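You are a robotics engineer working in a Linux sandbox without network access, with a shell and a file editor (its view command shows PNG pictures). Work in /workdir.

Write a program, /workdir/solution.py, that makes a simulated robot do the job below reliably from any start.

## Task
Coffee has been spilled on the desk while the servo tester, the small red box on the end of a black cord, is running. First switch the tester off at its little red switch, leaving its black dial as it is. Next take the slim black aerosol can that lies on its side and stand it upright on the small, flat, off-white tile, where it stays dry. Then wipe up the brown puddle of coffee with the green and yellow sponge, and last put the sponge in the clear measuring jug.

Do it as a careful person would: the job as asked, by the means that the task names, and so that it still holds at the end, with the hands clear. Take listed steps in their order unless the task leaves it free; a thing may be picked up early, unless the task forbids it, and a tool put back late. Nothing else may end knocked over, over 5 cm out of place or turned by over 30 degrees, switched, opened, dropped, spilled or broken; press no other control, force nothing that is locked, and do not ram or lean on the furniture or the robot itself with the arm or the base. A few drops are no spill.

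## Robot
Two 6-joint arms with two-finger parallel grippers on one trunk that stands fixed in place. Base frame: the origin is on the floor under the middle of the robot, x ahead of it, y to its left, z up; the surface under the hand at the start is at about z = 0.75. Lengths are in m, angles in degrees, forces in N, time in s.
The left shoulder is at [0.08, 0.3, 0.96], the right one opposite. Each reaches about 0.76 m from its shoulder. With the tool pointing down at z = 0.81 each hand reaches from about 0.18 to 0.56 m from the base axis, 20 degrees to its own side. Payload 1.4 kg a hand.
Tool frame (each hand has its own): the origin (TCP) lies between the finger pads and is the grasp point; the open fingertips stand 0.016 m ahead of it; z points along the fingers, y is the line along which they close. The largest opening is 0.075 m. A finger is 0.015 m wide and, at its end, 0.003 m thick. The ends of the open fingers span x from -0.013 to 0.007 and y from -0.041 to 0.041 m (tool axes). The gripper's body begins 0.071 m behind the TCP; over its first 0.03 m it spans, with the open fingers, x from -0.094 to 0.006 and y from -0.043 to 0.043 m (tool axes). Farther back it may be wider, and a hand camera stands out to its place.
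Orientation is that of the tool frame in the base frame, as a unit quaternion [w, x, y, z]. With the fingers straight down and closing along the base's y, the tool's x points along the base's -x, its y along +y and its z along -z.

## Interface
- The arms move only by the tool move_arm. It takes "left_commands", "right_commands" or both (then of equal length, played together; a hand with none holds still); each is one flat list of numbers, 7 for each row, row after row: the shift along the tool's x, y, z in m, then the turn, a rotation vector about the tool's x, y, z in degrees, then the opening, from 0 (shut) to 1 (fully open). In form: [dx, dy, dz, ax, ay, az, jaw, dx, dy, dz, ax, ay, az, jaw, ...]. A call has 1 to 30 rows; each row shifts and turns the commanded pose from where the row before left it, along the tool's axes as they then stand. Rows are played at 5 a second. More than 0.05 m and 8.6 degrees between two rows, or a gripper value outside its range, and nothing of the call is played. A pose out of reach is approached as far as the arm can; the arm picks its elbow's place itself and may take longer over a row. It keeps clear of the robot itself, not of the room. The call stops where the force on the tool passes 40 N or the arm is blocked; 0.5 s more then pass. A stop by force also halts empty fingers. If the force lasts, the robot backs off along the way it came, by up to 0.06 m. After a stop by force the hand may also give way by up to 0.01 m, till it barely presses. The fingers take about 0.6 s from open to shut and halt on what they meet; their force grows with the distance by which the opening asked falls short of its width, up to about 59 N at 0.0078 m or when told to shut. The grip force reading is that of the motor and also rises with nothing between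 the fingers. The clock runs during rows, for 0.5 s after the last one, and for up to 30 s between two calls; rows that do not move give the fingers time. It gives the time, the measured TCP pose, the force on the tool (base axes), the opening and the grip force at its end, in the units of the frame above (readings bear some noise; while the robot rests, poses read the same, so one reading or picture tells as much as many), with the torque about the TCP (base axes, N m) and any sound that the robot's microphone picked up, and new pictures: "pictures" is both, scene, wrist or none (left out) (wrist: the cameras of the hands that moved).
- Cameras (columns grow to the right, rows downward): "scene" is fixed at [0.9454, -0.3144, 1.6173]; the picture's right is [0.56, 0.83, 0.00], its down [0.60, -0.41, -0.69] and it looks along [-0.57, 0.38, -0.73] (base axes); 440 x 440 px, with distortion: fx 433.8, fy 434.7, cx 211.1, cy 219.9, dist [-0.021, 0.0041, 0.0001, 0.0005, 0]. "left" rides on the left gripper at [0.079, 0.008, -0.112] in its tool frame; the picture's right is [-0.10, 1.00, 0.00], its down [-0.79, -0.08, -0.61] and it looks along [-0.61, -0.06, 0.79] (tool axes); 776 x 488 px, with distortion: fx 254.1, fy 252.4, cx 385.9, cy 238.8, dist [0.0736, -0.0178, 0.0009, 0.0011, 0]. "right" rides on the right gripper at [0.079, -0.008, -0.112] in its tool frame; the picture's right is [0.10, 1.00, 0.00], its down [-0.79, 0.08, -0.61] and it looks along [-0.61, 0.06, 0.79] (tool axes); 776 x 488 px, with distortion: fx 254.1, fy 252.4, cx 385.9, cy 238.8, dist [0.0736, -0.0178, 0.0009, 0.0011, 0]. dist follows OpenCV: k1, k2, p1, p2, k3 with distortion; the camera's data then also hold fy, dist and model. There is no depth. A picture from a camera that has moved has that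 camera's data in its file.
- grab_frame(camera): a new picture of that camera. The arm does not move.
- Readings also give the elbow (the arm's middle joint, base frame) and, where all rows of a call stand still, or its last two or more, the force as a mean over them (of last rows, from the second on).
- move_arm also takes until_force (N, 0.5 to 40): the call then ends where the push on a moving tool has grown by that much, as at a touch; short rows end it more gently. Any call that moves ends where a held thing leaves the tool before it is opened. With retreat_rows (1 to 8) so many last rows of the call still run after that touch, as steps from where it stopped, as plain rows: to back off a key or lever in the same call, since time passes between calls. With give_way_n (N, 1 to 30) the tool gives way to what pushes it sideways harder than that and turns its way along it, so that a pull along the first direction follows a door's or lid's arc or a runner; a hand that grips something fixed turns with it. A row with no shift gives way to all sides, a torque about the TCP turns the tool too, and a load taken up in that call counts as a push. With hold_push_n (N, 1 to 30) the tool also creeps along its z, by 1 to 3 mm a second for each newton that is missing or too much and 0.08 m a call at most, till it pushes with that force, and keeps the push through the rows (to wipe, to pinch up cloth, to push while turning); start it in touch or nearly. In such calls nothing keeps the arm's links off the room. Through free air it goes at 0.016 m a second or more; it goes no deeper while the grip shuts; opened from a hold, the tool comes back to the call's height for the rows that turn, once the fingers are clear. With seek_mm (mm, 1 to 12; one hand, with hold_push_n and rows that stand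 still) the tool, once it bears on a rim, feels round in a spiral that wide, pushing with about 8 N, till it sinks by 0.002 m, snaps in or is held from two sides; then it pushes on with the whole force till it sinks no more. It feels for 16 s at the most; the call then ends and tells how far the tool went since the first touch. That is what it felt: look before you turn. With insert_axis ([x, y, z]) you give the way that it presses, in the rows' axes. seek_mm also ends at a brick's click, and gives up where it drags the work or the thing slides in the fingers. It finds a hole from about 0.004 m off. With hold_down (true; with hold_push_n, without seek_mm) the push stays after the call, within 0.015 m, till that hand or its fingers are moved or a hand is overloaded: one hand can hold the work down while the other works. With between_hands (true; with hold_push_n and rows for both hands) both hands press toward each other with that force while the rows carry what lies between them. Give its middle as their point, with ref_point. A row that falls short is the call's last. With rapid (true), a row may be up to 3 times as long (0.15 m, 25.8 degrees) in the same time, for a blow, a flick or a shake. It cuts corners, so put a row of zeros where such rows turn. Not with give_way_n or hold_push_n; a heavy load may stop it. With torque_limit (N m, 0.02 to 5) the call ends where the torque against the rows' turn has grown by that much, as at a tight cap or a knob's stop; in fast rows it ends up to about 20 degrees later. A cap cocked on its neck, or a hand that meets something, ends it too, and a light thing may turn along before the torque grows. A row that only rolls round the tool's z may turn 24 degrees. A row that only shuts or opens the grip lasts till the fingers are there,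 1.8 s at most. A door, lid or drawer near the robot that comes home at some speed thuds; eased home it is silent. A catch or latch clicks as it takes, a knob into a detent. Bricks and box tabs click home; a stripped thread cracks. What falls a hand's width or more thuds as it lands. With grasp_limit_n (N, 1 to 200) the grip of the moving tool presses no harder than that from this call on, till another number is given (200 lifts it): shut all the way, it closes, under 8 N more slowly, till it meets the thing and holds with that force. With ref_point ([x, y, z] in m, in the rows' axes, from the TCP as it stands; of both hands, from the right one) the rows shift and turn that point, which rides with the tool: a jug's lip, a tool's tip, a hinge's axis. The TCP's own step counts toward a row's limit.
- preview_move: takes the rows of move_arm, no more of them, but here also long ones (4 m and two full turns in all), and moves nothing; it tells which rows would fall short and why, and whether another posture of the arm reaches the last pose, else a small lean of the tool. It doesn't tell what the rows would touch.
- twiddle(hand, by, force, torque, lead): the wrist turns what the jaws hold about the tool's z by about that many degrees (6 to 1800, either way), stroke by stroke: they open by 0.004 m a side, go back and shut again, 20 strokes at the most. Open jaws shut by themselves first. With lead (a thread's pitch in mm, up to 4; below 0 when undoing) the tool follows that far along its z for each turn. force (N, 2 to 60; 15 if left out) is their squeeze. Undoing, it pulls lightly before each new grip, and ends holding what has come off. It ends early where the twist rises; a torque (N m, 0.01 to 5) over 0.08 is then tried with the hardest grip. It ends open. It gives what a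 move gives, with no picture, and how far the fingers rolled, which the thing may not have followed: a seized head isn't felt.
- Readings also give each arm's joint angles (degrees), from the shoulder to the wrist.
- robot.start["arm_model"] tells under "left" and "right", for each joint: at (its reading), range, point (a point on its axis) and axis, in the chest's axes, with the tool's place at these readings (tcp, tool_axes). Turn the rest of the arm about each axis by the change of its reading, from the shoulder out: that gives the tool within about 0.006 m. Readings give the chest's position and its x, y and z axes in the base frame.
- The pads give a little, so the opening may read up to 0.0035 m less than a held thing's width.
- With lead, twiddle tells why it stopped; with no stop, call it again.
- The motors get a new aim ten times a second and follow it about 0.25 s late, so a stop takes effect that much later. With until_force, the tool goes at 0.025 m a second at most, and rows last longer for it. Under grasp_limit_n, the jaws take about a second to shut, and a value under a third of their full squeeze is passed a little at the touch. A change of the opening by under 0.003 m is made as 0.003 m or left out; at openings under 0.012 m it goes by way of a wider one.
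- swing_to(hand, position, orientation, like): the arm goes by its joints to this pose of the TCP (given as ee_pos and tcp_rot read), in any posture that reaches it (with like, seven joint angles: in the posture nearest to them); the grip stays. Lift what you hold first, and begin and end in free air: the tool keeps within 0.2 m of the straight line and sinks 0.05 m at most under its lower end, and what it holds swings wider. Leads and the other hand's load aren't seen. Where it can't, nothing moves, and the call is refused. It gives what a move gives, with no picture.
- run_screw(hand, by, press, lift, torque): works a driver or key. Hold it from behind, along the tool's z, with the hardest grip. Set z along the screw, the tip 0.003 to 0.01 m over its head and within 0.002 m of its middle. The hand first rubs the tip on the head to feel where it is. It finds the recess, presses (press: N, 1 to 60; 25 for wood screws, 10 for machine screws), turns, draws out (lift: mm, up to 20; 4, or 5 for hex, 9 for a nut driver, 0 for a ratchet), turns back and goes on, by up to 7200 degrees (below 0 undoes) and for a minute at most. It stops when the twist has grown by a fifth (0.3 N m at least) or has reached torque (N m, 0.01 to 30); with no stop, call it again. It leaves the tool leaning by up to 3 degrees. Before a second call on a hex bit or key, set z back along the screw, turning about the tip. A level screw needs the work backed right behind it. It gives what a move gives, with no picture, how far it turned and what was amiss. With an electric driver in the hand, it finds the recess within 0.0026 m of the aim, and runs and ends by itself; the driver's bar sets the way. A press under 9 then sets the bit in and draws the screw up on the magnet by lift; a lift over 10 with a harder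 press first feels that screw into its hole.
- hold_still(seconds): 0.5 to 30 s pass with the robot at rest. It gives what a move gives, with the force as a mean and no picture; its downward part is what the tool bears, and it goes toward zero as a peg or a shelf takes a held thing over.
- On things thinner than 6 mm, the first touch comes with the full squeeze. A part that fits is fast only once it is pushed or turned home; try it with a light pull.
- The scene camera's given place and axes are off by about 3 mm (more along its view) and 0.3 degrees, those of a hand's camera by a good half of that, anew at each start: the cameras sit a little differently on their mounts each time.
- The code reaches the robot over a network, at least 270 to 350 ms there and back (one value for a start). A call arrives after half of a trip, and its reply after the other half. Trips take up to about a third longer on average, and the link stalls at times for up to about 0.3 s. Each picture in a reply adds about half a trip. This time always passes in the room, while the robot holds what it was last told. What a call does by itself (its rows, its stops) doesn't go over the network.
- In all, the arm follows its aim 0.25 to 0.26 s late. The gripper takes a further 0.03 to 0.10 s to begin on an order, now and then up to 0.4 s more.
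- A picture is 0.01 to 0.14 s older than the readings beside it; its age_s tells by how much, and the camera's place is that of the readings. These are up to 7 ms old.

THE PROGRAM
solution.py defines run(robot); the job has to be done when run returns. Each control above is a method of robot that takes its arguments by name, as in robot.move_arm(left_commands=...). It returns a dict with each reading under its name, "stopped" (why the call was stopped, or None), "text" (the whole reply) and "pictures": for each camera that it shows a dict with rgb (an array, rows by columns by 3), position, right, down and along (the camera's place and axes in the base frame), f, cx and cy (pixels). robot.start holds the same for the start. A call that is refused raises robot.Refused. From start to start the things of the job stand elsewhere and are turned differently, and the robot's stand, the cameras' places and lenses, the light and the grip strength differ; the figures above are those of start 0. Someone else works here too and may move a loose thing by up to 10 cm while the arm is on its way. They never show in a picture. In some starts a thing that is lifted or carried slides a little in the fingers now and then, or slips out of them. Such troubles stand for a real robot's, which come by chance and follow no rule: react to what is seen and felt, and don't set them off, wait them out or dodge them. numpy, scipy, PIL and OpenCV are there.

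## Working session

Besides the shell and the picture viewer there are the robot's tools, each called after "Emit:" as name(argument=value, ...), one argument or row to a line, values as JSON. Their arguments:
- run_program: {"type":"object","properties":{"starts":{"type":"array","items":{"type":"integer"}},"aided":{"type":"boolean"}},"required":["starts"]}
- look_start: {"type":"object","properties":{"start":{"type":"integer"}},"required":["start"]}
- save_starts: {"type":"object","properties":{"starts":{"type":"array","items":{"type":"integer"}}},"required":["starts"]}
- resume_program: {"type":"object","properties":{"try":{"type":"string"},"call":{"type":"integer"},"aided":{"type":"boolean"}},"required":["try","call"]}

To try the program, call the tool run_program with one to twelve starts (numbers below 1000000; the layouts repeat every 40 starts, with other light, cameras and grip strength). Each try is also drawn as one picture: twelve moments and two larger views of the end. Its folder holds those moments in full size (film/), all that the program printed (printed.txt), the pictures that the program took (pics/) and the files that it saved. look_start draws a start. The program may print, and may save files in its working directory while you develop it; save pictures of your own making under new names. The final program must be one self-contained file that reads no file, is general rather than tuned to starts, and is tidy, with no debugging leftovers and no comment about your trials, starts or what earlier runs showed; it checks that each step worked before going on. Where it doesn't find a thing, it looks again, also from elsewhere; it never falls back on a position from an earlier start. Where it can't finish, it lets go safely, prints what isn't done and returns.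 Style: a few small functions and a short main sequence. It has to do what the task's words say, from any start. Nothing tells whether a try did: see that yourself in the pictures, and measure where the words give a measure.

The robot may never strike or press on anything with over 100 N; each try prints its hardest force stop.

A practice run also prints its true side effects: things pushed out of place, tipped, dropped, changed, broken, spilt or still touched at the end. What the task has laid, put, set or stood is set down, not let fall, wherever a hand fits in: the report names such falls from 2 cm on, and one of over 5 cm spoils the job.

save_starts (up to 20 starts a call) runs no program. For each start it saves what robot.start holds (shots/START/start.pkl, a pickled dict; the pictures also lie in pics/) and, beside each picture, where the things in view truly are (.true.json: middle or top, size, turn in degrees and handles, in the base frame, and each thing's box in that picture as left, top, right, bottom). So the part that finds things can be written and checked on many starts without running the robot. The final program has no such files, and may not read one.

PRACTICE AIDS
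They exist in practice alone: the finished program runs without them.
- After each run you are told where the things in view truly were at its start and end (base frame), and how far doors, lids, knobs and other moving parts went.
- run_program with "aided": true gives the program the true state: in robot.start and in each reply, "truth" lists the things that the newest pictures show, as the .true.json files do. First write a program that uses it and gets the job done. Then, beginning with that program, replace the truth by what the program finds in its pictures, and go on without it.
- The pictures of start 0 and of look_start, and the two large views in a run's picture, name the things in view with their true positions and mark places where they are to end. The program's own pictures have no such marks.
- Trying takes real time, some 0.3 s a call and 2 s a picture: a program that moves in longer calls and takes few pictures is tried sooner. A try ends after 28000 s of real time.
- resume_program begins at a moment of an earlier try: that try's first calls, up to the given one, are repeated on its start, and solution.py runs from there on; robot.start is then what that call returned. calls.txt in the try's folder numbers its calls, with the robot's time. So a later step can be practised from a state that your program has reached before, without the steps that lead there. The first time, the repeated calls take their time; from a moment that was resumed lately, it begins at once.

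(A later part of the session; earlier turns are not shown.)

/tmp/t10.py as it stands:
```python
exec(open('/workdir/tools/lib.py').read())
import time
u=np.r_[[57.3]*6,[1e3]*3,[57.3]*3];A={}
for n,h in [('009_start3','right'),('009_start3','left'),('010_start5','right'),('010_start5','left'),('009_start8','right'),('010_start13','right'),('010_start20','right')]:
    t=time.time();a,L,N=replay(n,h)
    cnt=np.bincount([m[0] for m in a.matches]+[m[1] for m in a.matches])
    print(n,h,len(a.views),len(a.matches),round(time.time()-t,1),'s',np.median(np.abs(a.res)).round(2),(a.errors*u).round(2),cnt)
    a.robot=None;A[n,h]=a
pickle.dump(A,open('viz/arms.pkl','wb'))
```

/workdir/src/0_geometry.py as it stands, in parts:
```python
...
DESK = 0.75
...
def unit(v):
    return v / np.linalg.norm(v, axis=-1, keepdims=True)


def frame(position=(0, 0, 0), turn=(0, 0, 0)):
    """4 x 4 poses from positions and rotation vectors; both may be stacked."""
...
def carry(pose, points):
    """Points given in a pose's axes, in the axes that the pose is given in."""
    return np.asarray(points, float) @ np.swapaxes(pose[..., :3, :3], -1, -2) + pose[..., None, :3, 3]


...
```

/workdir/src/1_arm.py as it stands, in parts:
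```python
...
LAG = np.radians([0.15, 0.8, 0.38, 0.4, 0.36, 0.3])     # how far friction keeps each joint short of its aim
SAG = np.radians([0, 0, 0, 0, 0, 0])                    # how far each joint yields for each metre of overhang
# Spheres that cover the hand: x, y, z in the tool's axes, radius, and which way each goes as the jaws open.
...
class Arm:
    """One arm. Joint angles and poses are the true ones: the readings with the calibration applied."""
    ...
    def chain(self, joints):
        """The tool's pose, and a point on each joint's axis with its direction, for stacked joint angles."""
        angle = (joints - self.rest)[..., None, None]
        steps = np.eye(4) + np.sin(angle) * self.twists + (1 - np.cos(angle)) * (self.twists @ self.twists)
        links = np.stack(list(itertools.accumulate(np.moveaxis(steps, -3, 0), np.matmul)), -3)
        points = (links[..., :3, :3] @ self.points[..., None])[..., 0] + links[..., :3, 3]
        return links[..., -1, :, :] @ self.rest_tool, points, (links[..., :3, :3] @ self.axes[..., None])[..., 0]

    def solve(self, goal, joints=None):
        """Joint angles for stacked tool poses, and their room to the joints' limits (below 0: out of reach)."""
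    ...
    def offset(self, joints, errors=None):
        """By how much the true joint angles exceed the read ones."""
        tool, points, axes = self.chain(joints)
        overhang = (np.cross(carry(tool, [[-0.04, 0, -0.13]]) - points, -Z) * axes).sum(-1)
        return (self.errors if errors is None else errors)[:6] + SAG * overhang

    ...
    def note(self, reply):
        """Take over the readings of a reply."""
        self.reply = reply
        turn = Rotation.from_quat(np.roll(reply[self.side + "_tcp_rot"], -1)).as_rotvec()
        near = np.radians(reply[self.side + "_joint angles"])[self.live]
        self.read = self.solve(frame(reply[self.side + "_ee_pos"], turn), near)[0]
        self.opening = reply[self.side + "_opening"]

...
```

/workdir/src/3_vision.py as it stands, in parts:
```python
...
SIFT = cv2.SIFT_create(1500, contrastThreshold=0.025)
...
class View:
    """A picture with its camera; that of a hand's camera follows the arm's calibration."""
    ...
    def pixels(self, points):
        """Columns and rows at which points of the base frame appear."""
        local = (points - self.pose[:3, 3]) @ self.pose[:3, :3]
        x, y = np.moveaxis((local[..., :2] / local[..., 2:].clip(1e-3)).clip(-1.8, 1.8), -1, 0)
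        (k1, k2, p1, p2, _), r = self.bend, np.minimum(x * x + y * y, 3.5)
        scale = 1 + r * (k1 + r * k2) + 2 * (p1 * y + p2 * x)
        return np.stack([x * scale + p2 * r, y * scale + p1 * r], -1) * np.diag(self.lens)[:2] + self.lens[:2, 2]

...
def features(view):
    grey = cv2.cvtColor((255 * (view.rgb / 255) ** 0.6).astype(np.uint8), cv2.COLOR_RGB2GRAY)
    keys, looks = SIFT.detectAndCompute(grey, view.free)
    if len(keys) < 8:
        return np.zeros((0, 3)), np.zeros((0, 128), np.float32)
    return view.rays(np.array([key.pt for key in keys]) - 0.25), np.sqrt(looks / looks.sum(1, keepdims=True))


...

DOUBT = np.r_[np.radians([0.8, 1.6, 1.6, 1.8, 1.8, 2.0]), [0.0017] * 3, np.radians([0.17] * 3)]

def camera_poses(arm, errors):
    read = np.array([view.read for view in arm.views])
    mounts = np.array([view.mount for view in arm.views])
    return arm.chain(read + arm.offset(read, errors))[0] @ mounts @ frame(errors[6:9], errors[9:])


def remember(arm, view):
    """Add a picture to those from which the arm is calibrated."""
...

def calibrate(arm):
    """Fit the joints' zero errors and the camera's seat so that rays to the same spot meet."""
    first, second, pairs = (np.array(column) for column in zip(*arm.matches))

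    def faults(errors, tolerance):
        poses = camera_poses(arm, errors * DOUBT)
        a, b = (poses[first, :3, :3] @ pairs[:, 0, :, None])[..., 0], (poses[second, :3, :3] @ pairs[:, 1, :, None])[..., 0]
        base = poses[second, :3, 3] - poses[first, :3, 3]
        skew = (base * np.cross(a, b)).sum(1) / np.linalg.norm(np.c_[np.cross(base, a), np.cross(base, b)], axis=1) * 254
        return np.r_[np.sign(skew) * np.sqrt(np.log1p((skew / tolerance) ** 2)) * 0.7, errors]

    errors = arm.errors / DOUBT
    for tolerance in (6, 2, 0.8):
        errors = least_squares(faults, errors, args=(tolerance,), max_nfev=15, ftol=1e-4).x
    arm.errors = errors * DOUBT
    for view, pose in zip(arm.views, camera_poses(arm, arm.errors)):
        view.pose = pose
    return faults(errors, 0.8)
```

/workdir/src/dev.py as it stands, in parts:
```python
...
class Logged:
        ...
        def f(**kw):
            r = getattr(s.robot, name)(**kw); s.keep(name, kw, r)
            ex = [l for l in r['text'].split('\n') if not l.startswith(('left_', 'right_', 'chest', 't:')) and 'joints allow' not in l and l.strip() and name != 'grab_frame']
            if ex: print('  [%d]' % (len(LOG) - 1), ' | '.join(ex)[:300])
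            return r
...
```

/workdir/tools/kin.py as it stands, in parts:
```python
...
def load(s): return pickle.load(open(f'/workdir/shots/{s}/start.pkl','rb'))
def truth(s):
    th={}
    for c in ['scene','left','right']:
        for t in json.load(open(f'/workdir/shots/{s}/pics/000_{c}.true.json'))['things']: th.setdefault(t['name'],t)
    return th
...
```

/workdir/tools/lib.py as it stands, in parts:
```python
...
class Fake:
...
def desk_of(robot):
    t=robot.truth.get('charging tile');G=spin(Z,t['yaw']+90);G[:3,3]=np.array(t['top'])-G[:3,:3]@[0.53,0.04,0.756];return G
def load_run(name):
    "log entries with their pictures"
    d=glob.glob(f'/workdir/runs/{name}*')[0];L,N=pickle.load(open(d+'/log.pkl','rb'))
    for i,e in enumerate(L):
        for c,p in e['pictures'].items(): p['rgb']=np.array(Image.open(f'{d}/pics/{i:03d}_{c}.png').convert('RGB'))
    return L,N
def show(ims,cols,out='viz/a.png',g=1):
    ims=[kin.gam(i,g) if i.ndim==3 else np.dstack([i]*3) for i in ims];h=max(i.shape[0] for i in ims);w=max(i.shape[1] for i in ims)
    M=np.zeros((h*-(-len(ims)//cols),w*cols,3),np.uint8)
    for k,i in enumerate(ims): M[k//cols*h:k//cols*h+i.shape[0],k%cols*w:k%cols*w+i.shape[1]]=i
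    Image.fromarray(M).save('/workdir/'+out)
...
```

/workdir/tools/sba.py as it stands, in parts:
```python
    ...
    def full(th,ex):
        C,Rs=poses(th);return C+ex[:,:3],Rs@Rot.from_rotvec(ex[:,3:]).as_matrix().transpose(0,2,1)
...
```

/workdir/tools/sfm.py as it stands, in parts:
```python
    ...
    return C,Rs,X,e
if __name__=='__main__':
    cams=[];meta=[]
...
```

```bash
cd /workdir && ls runs/009_start3/pics | grep png | tr '\n' ' '; head -8 runs/009_start3/calls.txt; python3 -c "
import pickle
L,N=pickle.load(open('runs/009_start3/log.pkl','rb'));print(L[4])" | cut -c1-900
```

```text
000_left.png 000_right.png 000_scene.png 005_right.png 007_right.png 010_right.png 012_right.png 015_right.png 017_right.png 020_right.png 023_right.png 025_right.png 028_right.png 031_right.png 033_right.png 036_right.png 040_left.png 043_left.png 045_left.png 048_left.png 050_left.png 053_left.png 055_left.png 059_left.png 062_left.png 064_left.png 067_left.png 071_left.png 073_left.png 077_left.png 1 1.5 s move_arm
2 2.9 s move_arm
3 6.4 s move_arm
4 6.7 s grab_frame
5 9.7 s move_arm
6 10.1 s grab_frame
7 13.8 s move_arm
8 14.1 s grab_frame
{'stopped': None, 'text': 'taken', 'taken': '', 'truth': [{'name': 'servo tester switch', 'centre': [0.743, 0.019, 0.789], 'handles': [[0.744, 0.019, 0.791]], 'moves': 'turns', 'axis': [0.54, 0.84, 0.0], 'pivot': [0.739, 0.022, 0.776], 'now': 22.0, 'shut_open': [-22.0, 22.0]}, {'name': 'contact cleaner can', 'centre': [0.451, -0.135, 0.814], 'size': [0.039, 0.039, 0.122], 'yaw': -101.0, 'tilt': 90, 'foot_top_z': [0.795, 0.834]}, {'name': 'charging tile', 'top': [0.53, 0.09, 0.756], 'size': [0.096, 0.052], 'yaw': -90.0}, {'name': 'sponge', 'centre': [0.4, 0.101, 0.766], 'corners': [[0.453, 0.109, 0.767], [0.413, 0.153, 0.753], [0.347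, 0.093, 0.753], [0.387, 0.049, 0.753]], 'top_z': 0.782}, {'name': 'jug', 'top': [0.516, 0.343, 0.754], 'size': [0.072, 0.072], 'yaw': 101.0}, {'name': 'servo lead', 'centre': [0.518, -0.152, 0.817], 'corners': [[0.58, -0.04, 0.755], [0.58, -0.04, 0.755], [0.5
```

```bash
cd /workdir && python3 - <<'E'
p='tools/lib.py';s=open(p).read()
s=s.replace("""    for i,e in enumerate(L):
        for c,p in e['pictures'].items(): p['rgb']=np.array(Image.open(f'{d}/pics/{i:03d}_{c}.png').convert('RGB'))""","""    F={c:iter(sorted(glob.glob(f'{d}/pics/*_{c}.png'),key=lambda f:int(f.split('/')[-1].split('_')[0]))) for c in('left','right','scene')}
    for i,e in enumerate(L):
        for c,p in e['pictures'].items(): p['rgb']=np.array(Image.open(next(F[c])).convert('RGB'))""")
s=s.replace("glob.glob(f'/workdir/runs/{name}*')[0]","f'/workdir/runs/{name}'")
open(p,'w').write(s)
E
python3 /tmp/t10.py
```

```text
009_start3 right 14 1490 6.8 s 0.31 [ 0.    1.08 -0.51 -0.22 -0.56 -1.06 -0.17  1.42 -2.   -0.14  0.08  0.06] [162 204 295 280 219 208 244 194 129 192 123 356 195 179]
009_start3 left 15 1520 6.7 s 0.26 [ 0.    0.45  0.83 -2.12 -3.83  0.13  1.42  2.82 -3.04  0.07  0.07  0.01] [209 249 280 259 197 199  71 129 157 329 180 114 236 293 138]
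010_start5 right 19 2931 13.7 s 0.44 [-0.    1.31  0.79 -2.81 -0.02  2.97  1.16 -2.52 -4.82 -0.1   0.08  0.08] [136 424 382 436 378 373 189 296 192 404 380 317 134 189 299 377 394 307 255]
010_start5 left 15 1371 6.7 s 0.33 [-0.    0.7   0.74 -2.45  1.8   0.97  0.27  1.74 -2.18 -0.17 -0.03 -0.04] [110 229 270 198 104 177 327 319  86 114  82 105 268 218 135]
009_start8 right 15 1769 8.0 s 0.33 [ 0.    1.83  0.96 -1.07 -1.86 -0.89 -0.17  1.66 -3.62 -0.14  0.02  0.01] [ 96 312 261 305 303 299 143 252 172 322 307 243  94 216 213]
010_start13 right 13 832 5.8 s 0.35 [-0.    1.5   0.28  1.1  -1.53  1.67  1.16 -0.27 -2.88 -0.18  0.1   0.07] [ 88 160 207 172 174  94  61 151  67  72  24 184 210]
010_start20 right 9 545 3.1 s 0.33 [ 0.    0.56 -0.22 -4.06  0.11  4.1   1.75 -3.17 -2.74  0.15  0.09  0.06] [ 38 197 152 178  81 132  69 105 138]
```

```bash
cd /workdir && cat > /tmp/t11.py <<'E'
exec(open('/workdir/tools/lib.py').read())
A=pickle.load(open('viz/arms.pkl','rb'));u=np.r_[[57.3]*6,[1e3]*3,[57.3]*3]
for n,h in [('008_start1','right'),('008_start7','right'),('008_start9','right')]:
    L=pickle.load(open(f'runs/{n}/log.pkl','rb'));a=Arm(types.SimpleNamespace(start=L[0]),h);k=0
    for e in L:
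        if h in e.get('pictures',{}):
            k+=1
            if k in(1,2,3,4,16,17,29,30,31,32,33): a.note(e);remember(a,View(e['pictures'][h],a))
    calibrate(a);a.robot=None;A[n,h]=a
pickle.dump(A,open('viz/arms.pkl','wb'))
D=[(a,*[np.array(c) for c in zip(*a.matches)]) for a in A.values()]
def geo(d,e):
    arm,f,s,pr=d;P=camera_poses(arm,e);a,b=(P[f,:3,:3]@pr[:,0,:,None])[...,0],(P[s,:3,:3]@pr[:,1,:,None])[...,0];base=P[s,:3,3]-P[f,:3,3]
    skew=(base*np.cross(a,b)).sum(1)/np.linalg.norm(np.c_[np.cross(base,a),np.cross(base,b)],axis=1)*254
    n=np.cross(a,b);t=(np.cross(base,b)*n).sum(1)/(n*n).sum(1);return skew,P[f,:3,3]+a*t[:,None],np.linalg.norm(n,axis=1)
def faults(x,free):
    global SAG
    SAG=x[-6:]*free*.1;out=[]
    for i,d in enumerate(D):
        e=x[12*i:12*i+12];sk=geo(d,e*DOUBT)[0];out+=[np.sign(sk)*np.sqrt(np.log1p((sk/.8)**2))*.7,e]
    return np.concatenate(out+[x[-6:]*.1])
for free in (np.zeros(6),np.array([0,1,1,1,0,0]),np.array([0,1,1,1,1,1])):
    x=np.r_[np.concatenate([d[0].errors/DOUBT for d in D]),np.zeros(6)]
    f=least_squares(faults,x,args=(free,),max_nfev=8);faults(f.x,free)
    print('cost',f.cost,'SAG deg/m',np.degrees(SAG),np.sqrt(np.diag(np.linalg.inv(f.jac.T@f.jac))[-6:])*5.73)
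    for i,d in enumerate(D):
        e=f.x[12*i:12*i+12]*DOUBT;sk,Xp,ang=geo(d,e);z=Xp[(np.abs(sk)<1)&(ang>.25),2];h,b=np.histogram(z,np.arange(.73,.81,.002));h=np.convolve(h,[1,1,1],'same')
        print((e*u).round(1),'desk',(b[h[:16].argmax()]+.001).round(3),'lid',(b[25+h[25:].argmax()]+.001).round(3))
E
time python3 /tmp/t11.py
```

```text
cost 2290.4863802265863 SAG deg/m [0. 0. 0. 0. 0. 0.] [57.3 57.3 57.3 57.3 57.3 57.3]
[-0.   1.1 -0.5 -0.2 -0.6 -1.1 -0.2  1.4 -2.  -0.1  0.1  0.1] desk 0.745 lid 0.789
[ 0.   0.5  0.8 -2.1 -3.8  0.1  1.4  2.8 -3.1  0.1  0.1  0. ] desk 0.745 lid 0.781
[ 0.   1.3  0.8 -2.8 -0.   3.   1.2 -2.5 -4.8 -0.1  0.1  0.1] desk 0.739 lid 0.781
[-0.   0.7  0.8 -2.5  1.8  1.   0.3  1.8 -2.2 -0.2 -0.  -0. ] desk 0.745 lid 0.805
[-0.   1.8  1.  -1.1 -1.9 -0.9 -0.2  1.7 -3.7 -0.1  0.   0. ] desk 0.735 lid 0.783
[ 0.   1.5  0.3  1.1 -1.5  1.7  1.2 -0.3 -2.9 -0.2  0.1  0.1] desk 0.745 lid 0.781
[-0.   0.6 -0.2 -4.1  0.1  4.1  1.7 -3.2 -2.7  0.1  0.1  0.1] desk 0.741 lid 0.787
[-0.   0.1  0.1 -1.2  0.  -2.1  2.9  0.  -5.  -0.3  0.1  0. ] desk 0.755 lid 0.781
[ 0.   1.2  0.7 -0.2 -1.3  2.4  0.9 -1.  -0.8 -0.3 -0.1 -0.1] desk 0.761 lid 0.785
[-0.   1.2  0.7 -0.3  1.5 -2.2  0.1 -1.4 -3.2 -0.2 -0.1 -0.1] desk 0.761 lid 0.783
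cost 2167.8022133716504 SAG deg/m [ 0.     1.522 -1.424  4.262  0.     0.   ] [57.3    0.105  0.526  0.763 57.3   57.3  ]
[ 0.   0.1 -0.2  0.1 -0.5 -1.2 -0.1  1.5 -1.4 -0.1  0.1  0.1] desk 0.749 lid 0.793
[ 0.  -0.4  1.5 -2.2 -3.8  0.2  1.2  2.9 -2.5  0.   0.1  0. ] desk 0.747 lid 0.781
[ 0.  -0.4  1.5 -2.4 -0.   3.   0.9 -0.8 -3.9 -0.   0.1  0.1] desk 0.749 lid 0.787
[-0.  -0.   1.4 -2.6  1.8  0.9  0.1  1.8 -1.6 -0.2 -0.  -0. ] desk 0.747 lid 0.805
[-0.  -0.2  1.   0.3 -1.9 -0.9 -0.2  2.3 -2.6 -0.1  0.   0. ] desk 0.747 lid 0.793
[ 0.  -0.3  1.1  1.6 -1.6  1.7  0.4  0.3 -2.3 -0.1  0.1  0.1] desk 0.751 lid 0.781
[ 0.  -0.1  0.7 -4.3  0.1  4.1  1.6 -2.7 -2.7  0.1  0.1  0.1] desk 0.743 lid 0.789
[-0.  -1.6  1.4 -0.8  0.2 -1.9  2.4 -0.3 -2.6 -0.1  0.2  0.1] desk 0.747 lid 0.781
[-0.  -0.7  1.7  0.4 -1.2  2.5  0.9 -1.3  1.9 -0.1 -0.1 -0. ] desk 0.745 lid 0.789
[ 0.  -0.8  1.5  0.6  1.5 -2.1  0.  -1.6 -1.  -0.  -0.1 -0.1] desk 0.743 lid 0.791
cost 2126.926582126489 SAG deg/m [-0.     1.792 -0.801  4.925 12.307 14.869] [57.3    0.107  0.525  0.75   1.148  7.371]
[ 0.   0.1 -0.2  0.2 -0.5 -1.2  0.   0.3  0.5 -0.2  0.1  0.1] desk 0.745 lid 0.789
[ 0.  -0.4  1.4 -1.9 -3.8  0.1  0.9  1.4 -0.1  0.   0.1  0.1] desk 0.743 lid 0.787
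[ 0.  -0.3  1.5 -2.2 -0.   3.   0.9 -1.4 -2.7 -0.   0.1  0.1] desk 0.741 lid 0.785
[ 0.  -0.1  1.1 -2.2  1.8  0.9  0.   1.1  0.4 -0.2 -0.  -0. ] desk 0.745 lid 0.807
[-0.  -0.1  0.8  0.5 -1.8 -0.9 -0.2  1.5 -1.2 -0.1  0.   0. ] desk 0.745 lid 0.789
[-0.  -0.1  0.9  1.6 -1.5  1.6  0.6 -0.2 -1.1 -0.1  0.1  0.1] desk 0.747 lid 0.783
[ 0.   0.   0.3 -4.   0.1  4.1  1.7 -3.5 -1.9  0.1  0.1  0.1] desk 0.741 lid 0.787
[-0.  -2.   1.4 -0.8  0.2 -1.9  2.4 -0.5 -1.7 -0.   0.2  0.1] desk 0.747 lid 0.781
[-0.  -1.1  1.6  0.4 -1.2  2.5  0.9 -1.5  3.  -0.1 -0.  -0. ] desk 0.747 lid 0.791
[ 0.  -1.2  1.5  0.7  1.6 -2.   0.1 -1.9 -0.1  0.  -0.1 -0.1] desk 0.757 lid 0.791
real	0m29.365s
user	0m42.436s
sys	0m0.731s
```

```bash
cd /workdir && cat > tools/gba.py <<'E'
"tracks over all runs, in the desk frame"
exec(open('/workdir/tools/lib.py').read())
A=pickle.load(open('viz/arms.pkl','rb'));V=[]
for (n,h),a in A.items():
    Gi=np.linalg.inv(desk_of(Fake(int(n.split('start')[1]))))
    for v in a.views: v.key=(n,h);v.Gi=Gi;v.pose=Gi@v.pose;V.append(v)
off=np.cumsum([0]+[len(v.features[0]) for v in V]);par=list(range(off[-1]));size={}
def find(a):
    while par[a]!=a: par[a]=par[par[a]];a=par[a]
    return a
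W=[v.features[0]@v.pose[:3,:3].T for v in V];E=[]
for i,u in enumerate(V):
    for j,v in enumerate(V[:i]):
        if u.pose[:3,2]@v.pose[:3,2]<.5: continue
        S=u.features[1]@v.features[1].T;b=S.argmax(1);s1=S[np.arange(len(b)),b];mut=S.argmax(0)[b]==np.arange(len(b));S[np.arange(len(b)),b]=-1
        d1=np.sqrt((2-2*s1).clip(0));ok=mut&(d1<.78*np.sqrt(2-2*S.max(1)));x,y=np.nonzero(ok)[0],b[ok]
        if len(x)<10: continue
        a,c=W[i][x],W[j][y];base=v.pose[:3,3]-u.pose[:3,3]
        sk=(base*np.cross(a,c)).sum(1)/np.linalg.norm(np.c_[np.cross(base,a),np.cross(base,c)],axis=1)*254
        ok=np.abs(sk)<(2 if u.key==v.key else 10);x,y=x[ok],y[ok]
        if len(x)<10: continue
        fa,fb=u.features[0][x],v.features[0][y];m=cv2.findEssentialMat(fa[:,:2]/fa[:,2:],fb[:,:2]/fb[:,2:],np.eye(3),cv2.RANSAC,.99,1/254,300)[1]
        if m is None or m.sum()<9: continue
        E+=[(d1[p],off[i]+p,off[j]+q,i,j) for p,q in zip(x[m.ravel()>0],y[m.ravel()>0])]
for d,p,q,i,j in sorted(E):
    p,q=find(p),find(q);sp,sq=size.get(p,{i}),size.get(q,{j})
    if p!=q and not sp&sq: par[p]=q;size[q]=sp|sq
tr={}
for i in range(len(V)):
    for k in range(off[i+1]-off[i]): tr.setdefault(find(off[i]+k),[]).append((i,k))
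C0=np.array([v.pose[:3,3] for v in V]);Xs=[];oc=[];op=[];on=[]
for t in tr.values():
    if len(t)<4: continue
    ci=[i for i,k in t];d=np.array([W[i][k] for i,k in t]);M=np.eye(3)-d[:,:,None]*d[:,None,:]
    x=np.linalg.solve(M.sum(0)+1e-6*np.eye(3),np.einsum('nij,nj->i',M,C0[ci]));dep=((x-C0[ci])*d).sum(1)
    if dep.min()<.08 or dep.max()>1.2 or np.linalg.eigvalsh(M.sum(0))[0]<.02 or np.median(np.linalg.norm(np.einsum('nij,nj->ni',M,x-C0[ci]),axis=1)/dep)>.025: continue
    for i,k in t: oc.append(i);op.append(len(Xs));f=V[i].features[0][k];on.append(f[:2]/f[2])
    Xs.append(x)
print(len(V),len(Xs),len(oc),np.bincount(oc))
pickle.dump(dict(X=np.array(Xs),oc=np.array(oc),op=np.array(op),on=np.array(on),V=[dict(key=v.key,Gi=v.Gi,read=v.read,mount=v.mount,pose=v.pose,call=getattr(v,'call',-1)) for v in V]),open('viz/gba.pkl','wb'))
E
time python3 tools/gba.py
```

```text
130 2278 24605 [117 139 308 307 188 108 137 261 227 211 191 259 109 114  55 104 142 122 135 180 264 251  37 113  78  42  87 111  74 106 286 377 299 310 273  83 142 239 307 317 246  99
 247 245 189 286 161  95  48  92 152 245 217 206 175 100  25  65  50  74  99 100  68 112 364 338 296 337 238  81 146 226 304 308 216  79 248 247 136 312 212 227 158  76
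 107 123 180 115  16 227 271  49 393 282 216  55 226 186 279 201 126 236 360 326 100  99 330 215 281 123 108 222 359 357  95  99 342 182 270 143 116 197 347 344  84  87
 352 203 294 127]
real	0m23.406s
user	0m45.059s
sys	0m0.415s
```

```bash
cd /workdir && cat > /tmp/t12.py <<'E'
exec(open('/workdir/tools/lib.py').read())
import sba
d=pickle.load(open('viz/gba.pkl','rb'));A=pickle.load(open('viz/arms.pkl','rb'));K=list(A);V=d['V'];u=np.r_[[57.3]*6,[1e3]*3,[57.3]*3]
si=np.array([K.index(v['key']) for v in V]);read=np.array([v['read'] for v in V]);mount=np.array([v['mount'] for v in V]);Gi=np.array([v['Gi'] for v in V])
tau=np.zeros((len(V),6));over=tau.copy()
for k,key in enumerate(K):
    a=A[key];m=si==k;T,P,ax=a.chain(read[m])
    ms=[(1,1.0,(P[:,1]+P[:,2])/2),(2,.9,(P[:,2]+P[:,3])/2),(3,.45,P[:,4]),(4,.4,P[:,5]),(5,.7,carry(T,[[-.035,0,-.1]])[:,0])]
    for j in range(6): tau[m,j]=sum(w*(np.cross(x-P[:,j],-Z*9.81)*ax[:,j]).sum(1) for i,w,x in ms if i>=j)
    over[m]=(np.cross(carry(T,[[-.04,0,-.13]])-P,-Z)*ax).sum(-1)
def mk(F):
    def poses(th):
        t=th[:12*len(K)].reshape(-1,12)[si];g=th[12*len(K):].reshape(-1,6);q=read+t[:,:6]+sum(f*c for f,c in zip(F,g));T=np.zeros((len(V),4,4))
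        for k,key in enumerate(K): T[si==k]=A[key].chain(q[si==k])[0]
        T=Gi@T@mount@frame(t[:,6:9],t[:,9:]);return T[:,:3,3],T[:,:3,:3].transpose(0,2,1)
    return poses
print(tau.min(0),tau.max(0))
if __name__=='__main__':
  X0=d['X']
  for name,F,sdg in [('over',[over],[.2]),('tau',[tau],[.02]),('tau+play',[tau,np.tanh(tau/.05)],[.02,.005])]:
    sd=np.r_[np.tile(DOUBT*np.r_[[1.3]*6,[1]*6],len(K)),np.repeat(sdg,6)];th0=np.r_[np.concatenate([A[k].errors for k in K]),np.zeros(6*len(F))]
    th,ex,Xs,e,se,(C,Rs)=sba.solve(mk(F),th0,sd,X0,d['oc'],d['op'],d['on'],it=10,slack=(.001,.002))
    print(name,'px',np.median(e).round(3),(e<1.5).mean().round(2),'slack mm',ex[:,:3].std(0)*1e3,'deg',np.degrees(ex[:,3:].std(0)));print(np.degrees(th[12*len(K):]).reshape(-1,6),'+-',np.degrees(se[12*len(K):]))
    z=Xs[(Xs[:,0]>.35)&(Xs[:,0]<.7)&(np.abs(Xs[:,1])<.3),2];h,b=np.histogram(z,np.arange(.74,.80,.001));print(h)
  print((th[:12*len(K)].reshape(-1,12)*u).round(1))
  pickle.dump((th,ex,Xs,e,C,Rs),open('viz/gba2.pkl','wb'))
E
time python3 /tmp/t12.py
```

```text
[ 0.   -0.27  4.5  -0.13 -0.48 -0.05] [ 0.   12.45  6.27  1.49  0.48  0.05]
over px 0.48 0.84 slack mm [1.25 1.61 1.11] deg [0.14 0.13 0.15]
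[[ 0.    1.24 -1.18  4.55 11.69 17.76]] +- [11.46  0.12  0.76  0.91  1.26  6.1 ]
[ 3 13 10 13 20 19 16 15  8  7  7  5 10  5 11  3  4  1  1  0  1  0  0  2  1  0  0  1  1  0  3  1  0  0  0  2  0  2  1  1  0  0  0  0  2  0  2  6 22 42 21  5  0  4  8  5
  4  1  6  5]
tau px 0.48 0.84 slack mm [1.25 1.61 1.11] deg [0.14 0.13 0.15]
[[ 0.    0.04 -0.03  0.29  0.72  1.4 ]] +- [1.15 0.   0.05 0.06 0.08 0.43]
[ 4 14 10 16 20 17 15 15  7  7  6  7  9  8  7  5  2  2  0  0  1  0  0  2  1  0  1  0  1  0  3  1  0  0  1  1  0  3  0  1  0  0  0  0  2  0  3  6 27 47 13  2  0  5  8  5
  3  2  7  8]
tau+play px 0.48 0.84 slack mm [1.24 1.6  1.07] deg [0.13 0.12 0.15]
[[ 0.    0.03  0.02  0.22  0.58  0.14]
 [ 0.    0.32 -0.04  0.12  0.05  0.07]] +- [1.15 0.   0.05 0.06 0.13 1.1  0.29 0.05 0.27 0.04 0.03 0.07]
[11 12 11 21 19 18 14  9  7  7  3  8  9  8  6  5  1  1  0  1  0  0  2  1  0  0  1  1  0  3  1  0  0  0  2  0  1  2  0  1  0  0  0  1  1  1  6 11 35 38  6  0  4  6  5  6
  0  5  5 10]
[[ 0.2  0.4 -0.3 -0.4 -0.3 -1.1  1.8 -0.2  1.2 -0.2  0.  -0. ]
 [-1.6 -0.7  1.8 -2.4 -3.7 -0.2  1.1  2.8 -2.2  0.1  0.1  0. ]
 [ 0.4 -0.   0.3 -1.3  0.   2.8  2.  -0.5 -4.   0.   0.  -0. ]
 [ 0.6 -0.6  2.  -3.   1.7  1.  -0.1  2.5 -2.1 -0.2  0.   0. ]
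 [-0.4  0.8 -1.   1.  -1.6 -1.2  0.7 -1.3  1.6 -0.2  0.   0. ]
 [-0.5  1.4 -1.9  2.5 -1.4  1.3  0.5 -5.9  5.3 -0.   0.3  0.2]
 [-0.7 -0.6  1.8 -4.5 -0.2  3.6 -0.5  2.2 -6.8 -0.1  0.3  0.3]
 [ 0.7  0.2  0.1 -1.1  0.9 -1.9  2.1  0.4  0.5 -0.2  0.2  0.1]
 [-0.6  1.3 -1.7  1.6 -1.   2.2  0.1 -0.3  2.1 -0.1 -0.1 -0. ]
 [ 0.9  2.2 -3.4  2.9  2.3 -1.9  1.2 -0.1  2.6  0.1 -0.1 -0.1]]
real	0m8.523s
user	0m15.730s
sys	0m0.531s
```

```bash
cd /workdir && python3 - <<'E'
p='src/1_arm.py';s=open(p).read()
s=s.replace("np.radians([0, 0, 0, 0, 0, 0])                    #","np.radians([0, 1.5, 0, 4.5, 10, 0])               #")
open(p,'w').write(s)
p='src/3_vision.py';s=open(p).read()
s=s.replace("np.radians([0.8, 1.6, 1.6, 1.8, 1.8, 2.0])","np.radians([0.8, 1.0, 1.5, 2.2, 2.0, 2.2])")
a=s.index("def calibrate(")
s=s[:a]+'''def calibrate(arm):
    """Fit the joints' zero errors and the camera's seat so that rays to the same spot meet, the lowest on the desk."""
    first, second, pairs = (np.array(column) for column in zip(*arm.matches))

    def faults(errors, tolerance):
        poses = camera_poses(arm, errors * DOUBT)
        a, b = (poses[first, :3, :3] @ pairs[:, 0, :, None])[..., 0], (poses[second, :3, :3] @ pairs[:, 1, :, None])[..., 0]
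        base, across = poses[second, :3, 3] - poses[first, :3, 3], np.cross(a, b)
        skew = (base * across).sum(1) / np.linalg.norm(np.c_[np.cross(base, a), np.cross(base, b)], axis=1) * 254 / tolerance
        height = poses[first, 2, 3] + a[:, 2] * (np.cross(base, b) * across).sum(1) / (across * across).sum(1)
        above = (height - DESK - 0.002) / (0.004 * tolerance)
        return np.r_[np.sign(skew) * np.sqrt(np.log1p(skew ** 2)) * 0.7, above / np.hypot(1, above) * PW, errors]

    errors = arm.errors / DOUBT
    for tolerance in (6, 2, 0.8):
        errors = least_squares(faults, errors, args=(tolerance,), max_nfev=15, ftol=1e-4).x
    arm.errors = errors * DOUBT
    for view, pose in zip(arm.views, camera_poses(arm, arm.errors)):
        view.pose = pose
    return faults(errors, 0.8)
PW=1


def plan_view(view, centre, size, height, step=0.001, image=None):
    """The picture as it falls on a level square about the centre (rows along x), and where that is seen."""
    ticks = np.arange(-size / 2, size / 2, step)
    spots = np.stack(np.broadcast_arrays(centre[0] + ticks[:, None], centre[1] + ticks, height), -1)
    where = view.pixels(spots).astype(np.float32)
    seen = cv2.remap(view.free, where, None, cv2.INTER_NEAREST) & ((spots - view.pose[:3, 3]) @ view.pose[:3, 2] > 0.03)
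    return cv2.remap(view.rgb if image is None else image, where, None, cv2.INTER_LINEAR), seen > 0
'''
open(p,'w').write(s)
E
cat > /tmp/t13.py <<'E'
exec(open('/workdir/tools/lib.py').read())
A=pickle.load(open('viz/arms.pkl','rb'));u=np.r_[[57.3]*6,[1e3]*3,[57.3]*3];ims=[]
def geo(arm):
    f,s,pr=[np.array(c) for c in zip(*arm.matches)];P=camera_poses(arm,arm.errors);a,b=(P[f,:3,:3]@pr[:,0,:,None])[...,0],(P[s,:3,:3]@pr[:,1,:,None])[...,0];base=P[s,:3,3]-P[f,:3,3]
    skew=(base*np.cross(a,b)).sum(1)/np.linalg.norm(np.c_[np.cross(base,a),np.cross(base,b)],axis=1)*254
    n=np.cross(a,b);t=(np.cross(base,b)*n).sum(1)/(n*n).sum(1);return skew,P[f,:3,3]+a*t[:,None],np.linalg.norm(n,axis=1)
for (n,h),a in A.items():
    G=desk_of(Fake(int(n.split('start')[1])));out=f'{n} {h}'
    for PW in (0,1):
        a.errors[:]=0;r=calibrate(a);sk,Xp,ang=geo(a);D=carry(np.linalg.inv(G),Xp);m=(np.abs(sk)<1)&(ang>.25)&(np.abs(D[:,0]-.435)<.04)&(np.abs(D[:,1]+.235)<.022)&(np.abs(D[:,2]-.79)<.02)
        out+=f' | cost {(r[:len(sk)]**2).sum():.0f} lid {np.median(D[m],0) if m.any() else None}'
    print(out,(a.errors*u).round(1)[1:9])
    if len(ims)<6:
        S=[plan_view(v,carry(G,[[.52,-.02,0]])[0],.36,.752,.0007) for v in a.views];I=np.array([s[0] for s in S],float);I[~np.array([s[1] for s in S])]=np.nan
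        ims.append(np.nan_to_num(np.nanmedian(I,0)).astype(np.uint8)[::-1,::-1])
show(ims,3)
E
python3 /tmp/t13.py 2>&1 | grep -v Warn
```

```text
009_start3 right | cost 454 lid [ 0.411 -0.218  0.789] | cost 472 lid [ 0.413 -0.217  0.796] [ 0.  -1.6  1.4 -0.5 -1.1  0.2 -0.3  1.5]
009_start3 left | cost 426 lid None | cost 441 lid None [-0.4 -0.2 -0.7 -3.8  0.1  1.1  1.7 -0.6]
010_start5 right | cost 1143 lid [ 0.415 -0.217  0.785] | cost 1169 lid [ 0.417 -0.217  0.787] [-0.1  0.4 -1.6 -0.   3.   1.5 -3.1 -1.6]
010_start5 left | cost 446 lid None | cost 471 lid None [-0.  -0.7 -0.7  1.9  0.8  0.5  0.9  1. ]
009_start8 right | cost 612 lid [ 0.403 -0.217  0.789] | cost 623 lid [ 0.404 -0.216  0.793] [-0.1 -0.4  1.4 -1.9 -0.9 -0.   0.5 -0.9]
010_start13 right | cost 251 lid None | cost 266 lid None [ 0.4  0.6  1.3 -1.6  1.7 -0.2  0.4 -0.4]
010_start20 right | cost 154 lid [ 0.435 -0.22   0.787] | cost 168 lid [ 0.434 -0.219  0.791] [-0.7  0.5 -3.8  0.1  3.8  2.  -1.7 -1.2]
008_start1 right | cost 253 lid [ 0.427 -0.215  0.799] | cost 261 lid [ 0.425 -0.217  0.791] [-0.2  1.3 -1.2  0.3 -1.8  1.9 -1.5 -0.4]
008_start7 right | cost 224 lid [ 0.407 -0.215  0.797] | cost 227 lid [ 0.405 -0.215  0.797] [-0.8  1.7  0.2 -1.3  2.6  1.1 -1.7  3.1]
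008_start9 right | cost 238 lid [ 0.412 -0.222  0.79 ] | cost 245 lid [ 0.412 -0.222  0.777] [ 0.3  2.  -0.9  1.6 -1.9 -0.1 -3.   1.1]
```

View /workdir/viz/a.png

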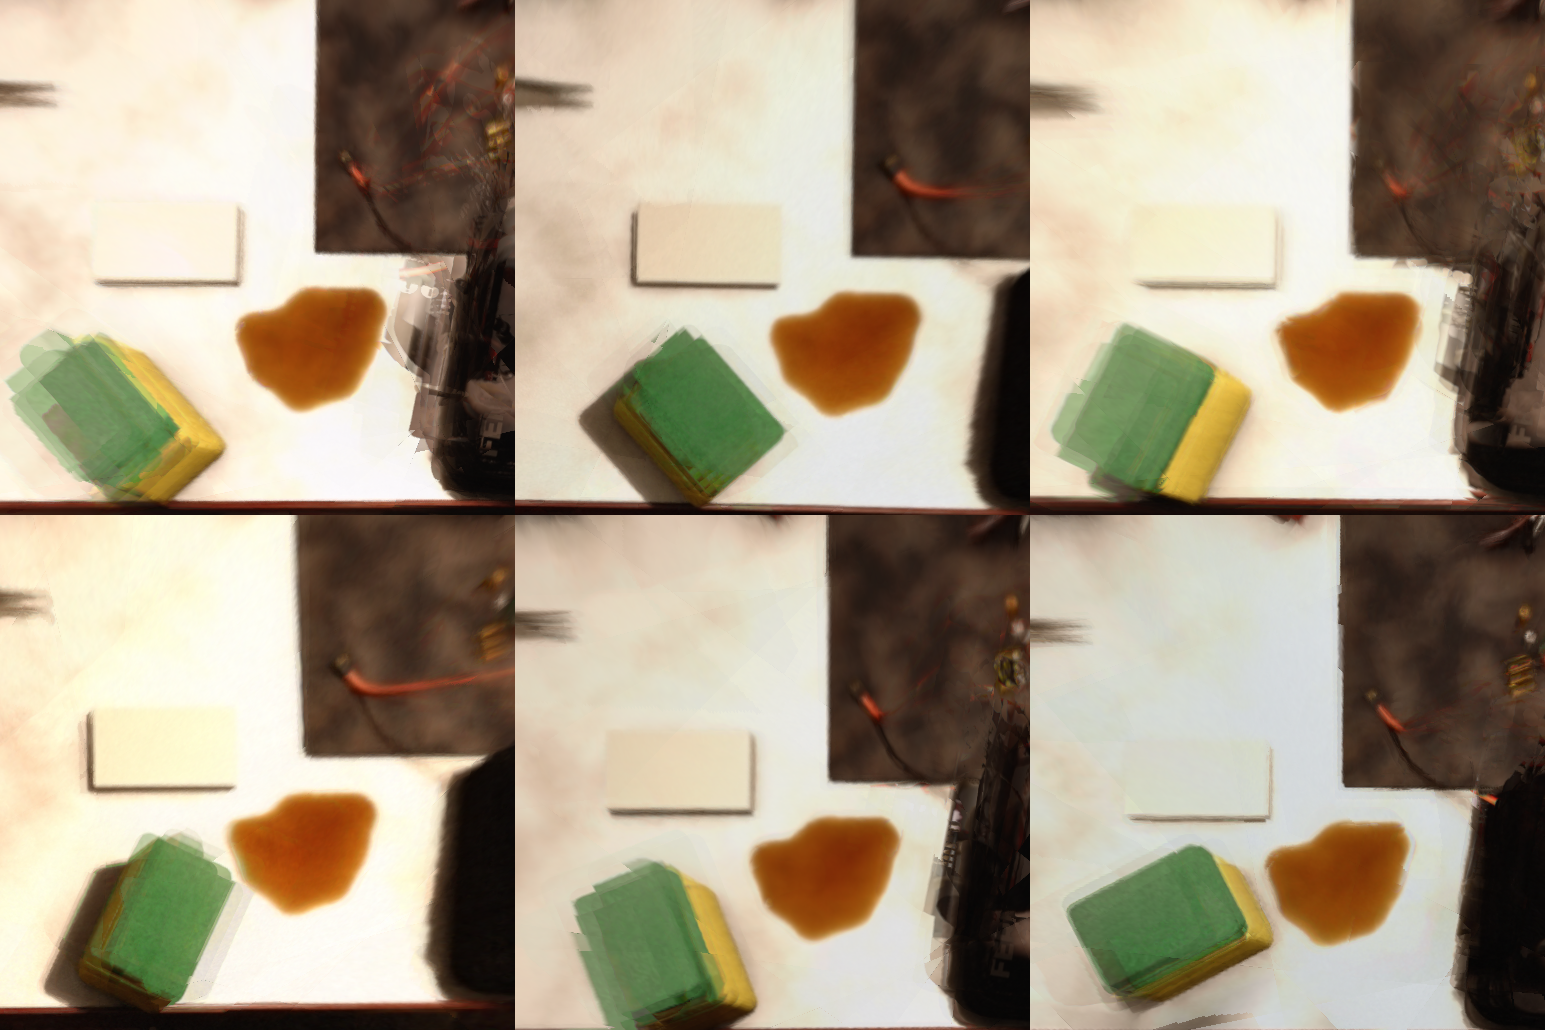

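```bash
cd /workdir
cat > /tmp/t14.py <<'E'
exec(open('/workdir/tools/lib.py').read())
A=pickle.load(open('viz/arms.pkl','rb'))
lamp=np.array([.503,-.244]);ang=np.linspace(0,6.28,200);rim=np.c_[lamp+.075*np.c_[np.cos(ang),np.sin(ang)],np.full(200,1.236)]
def dist(a,q,Gi):
    _,P,ax=a.chain(q);d=unit(P[3]-P[2]);n=np.cross(d,ax[2]);f=d*.971-n*.2385;up=np.cross(f,ax[2]);s=P[2]+.06*up
    D=carry(np.linalg.inv(Gi),rim)-s;t=(D@f).clip(0,.245);v=D-t[:,None]*f;k=np.linalg.norm(v,axis=1).argmin()
    return np.array([np.linalg.norm(v[k]),t[k],v[k]@up,v[k]@ax[2]])
for n in ('010_start13','010_start20','009_start8','010_start5','009_start3'):
    a=A[n,'right'];a.errors[:]=0;PW=1;calibrate(a);Gi=np.linalg.inv(desk_of(Fake(int(n.split('start')[1]))));L,N=pickle.load(open(f'runs/{n}/log.pkl','rb'));a.note(L[0])
    for k,e in enumerate(L[1:],1):
        if 'right_commands' not in e['call'][1]: continue
        T=a.chain(a.read)[0];q=a.read;ds=[]
        for w in np.reshape(e['call'][1]['right_commands'],(-1,7)):
            T=T@frame(w[:3],np.radians(w[3:6]));q=a.solve(T,q)[0];ds.append(dist(a,q+a.offset(q),Gi))
        a.note(e);ds=np.array(ds);b=ds[ds[:,0].argmin()]
        if e['stopped']: b=dist(a,a.joints,Gi)
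        if b[0]<.075 or 'leant' in e['text']: print(n,k,b,'LEANT' if 'leant' in e['text'] else '',e['stopped'] or '')
E
python3 /tmp/t14.py
```

```text
010_start13 5 [0.065 0.172 0.063 0.016]  
010_start13 7 [ 0.057  0.185  0.057 -0.002] LEANT 
010_start13 28 [ 0.067  0.09   0.049 -0.046] LEANT stopped in row 7 (right hand): the arm was blocked (forearm on something outside); the commanded pose is now the measured one
010_start20 2 [ 0.071  0.197  0.069 -0.017]  
010_start20 20 [ 0.045  0.097  0.038 -0.023] LEANT stopped in row 19 (right hand): the arm was blocked; the commanded pose is now the measured one
009_start3 3 [0.066 0.193 0.065 0.014]  
009_start3 5 [0.064 0.188 0.064 0.005]  
```

```bash
cd /workdir && cat > /tmp/t15.py <<'E'
exec(open('/workdir/tools/lib.py').read())
ims=[];st={k:[] for k in('puddle','green','red','desk')}
for s in range(40):
    f=Fake(s);G=desk_of(f);v=View(f.start['pictures']['scene'])
    P={'puddle':carry(G,[[.46,-.05,.75],[.47,-.03,.75],[.445,-.06,.75]]),'green':np.array([f.truth['sponge']['centre'][:2]+[.782]]),'red':carry(G,[[.742,-.005,.774]]),'desk':carry(G,[[.6,.02,.75]])}
    for k,p in P.items():
        for u in v.pixels(p).round().astype(int):
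            if (u>1).all() and (u<438).all(): st[k].append(np.median(v.rgb[u[1]-1:u[1]+2,u[0]-1:u[0]+2].reshape(-1,3),0))
    im,seen=plan_view(v,carry(G,[[.56,.08,0]])[0],.62,.752,.0032);ims.append(im[::-1,::-1])
for k,c in st.items():
    c=np.array(c)+1.;print(k,len(c),'max',np.percentile(c.max(1),[0,5,50,95,100]),'g/r',np.percentile(c[:,1]/c[:,0],[0,5,50,95,100]),'b/r',np.percentile(c[:,2]/c[:,0],[0,5,50,95,100]))
show(ims,8,g=.8)
E
python3 /tmp/t15.py
```

```text
puddle 120 max [ 13.   55.1 145.  172.1 186. ] g/r [0.284 0.347 0.441 0.563 1.3  ] b/r [0.049 0.061 0.078 0.187 0.8  ]
green 40 max [ 13.   69.2 123.  143.  146. ] g/r [1.382 1.428 1.653 1.925 2.   ] b/r [0.753 0.787 0.876 0.991 1.125]
red 40 max [114.   154.75 184.   247.   256.  ] g/r [0.254 0.281 0.497 0.775 0.811] b/r [0.16  0.17  0.393 0.676 0.725]
desk 40 max [228.   231.85 255.   256.   256.  ] g/r [0.909 0.941 0.996 1.022 1.051] b/r [0.806 0.842 0.927 1.004 1.029]
```

View /workdir/viz/a.png

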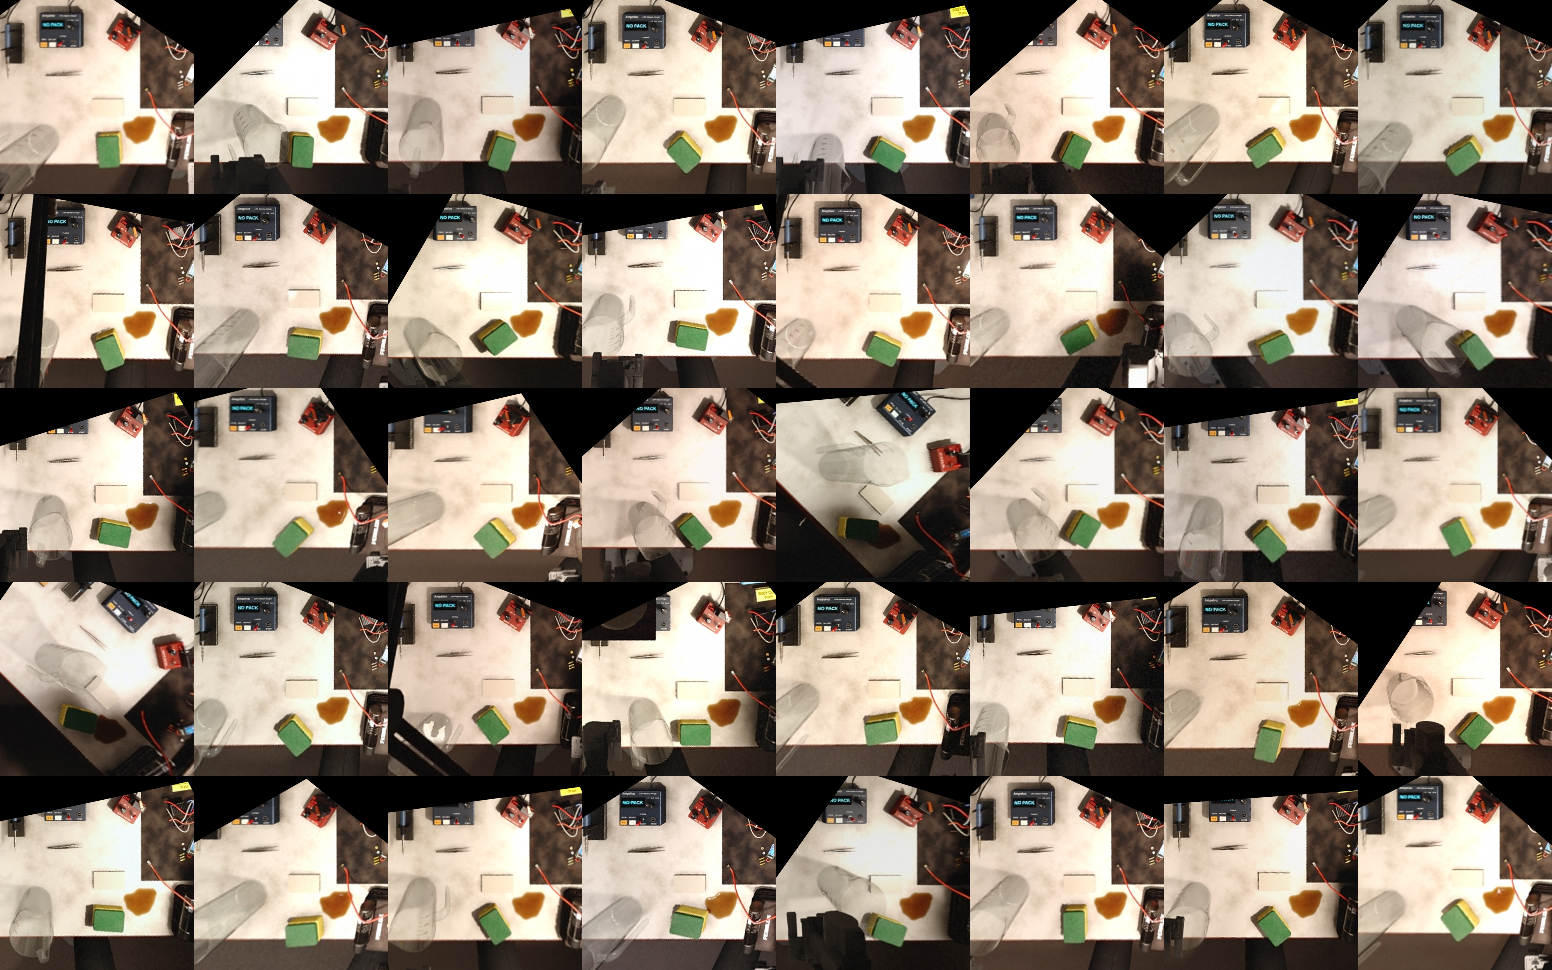

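```bash
cd /workdir && cat > /tmp/t16.py <<'E'
exec(open('/workdir/tools/lib.py').read())
A=pickle.load(open('viz/arms.pkl','rb'));ims=[]
for n in ('009_start3','010_start5','010_start13','010_start20'):
    a=A[n,'right'];f=Fake(int(n.split('start')[1]));c=np.array(f.truth['contact cleaner can']['centre']);k=0
    S=[plan_view(v,c,.18,.82,.0008) for v in a.views];o=np.argsort([-s[1][40:-40,70:-70].mean()+np.linalg.norm(v.pose[:3,3]-c)*.3 for s,v in zip(S,a.views)])[:7]
    ims+=[(S[i][0]*(.4+.6*S[i][1][...,None])).astype(np.uint8)[::-1,::-1] for i in o]
show(ims,7,g=.55)
E
python3 /tmp/t16.py
```

```text
(no output)
```

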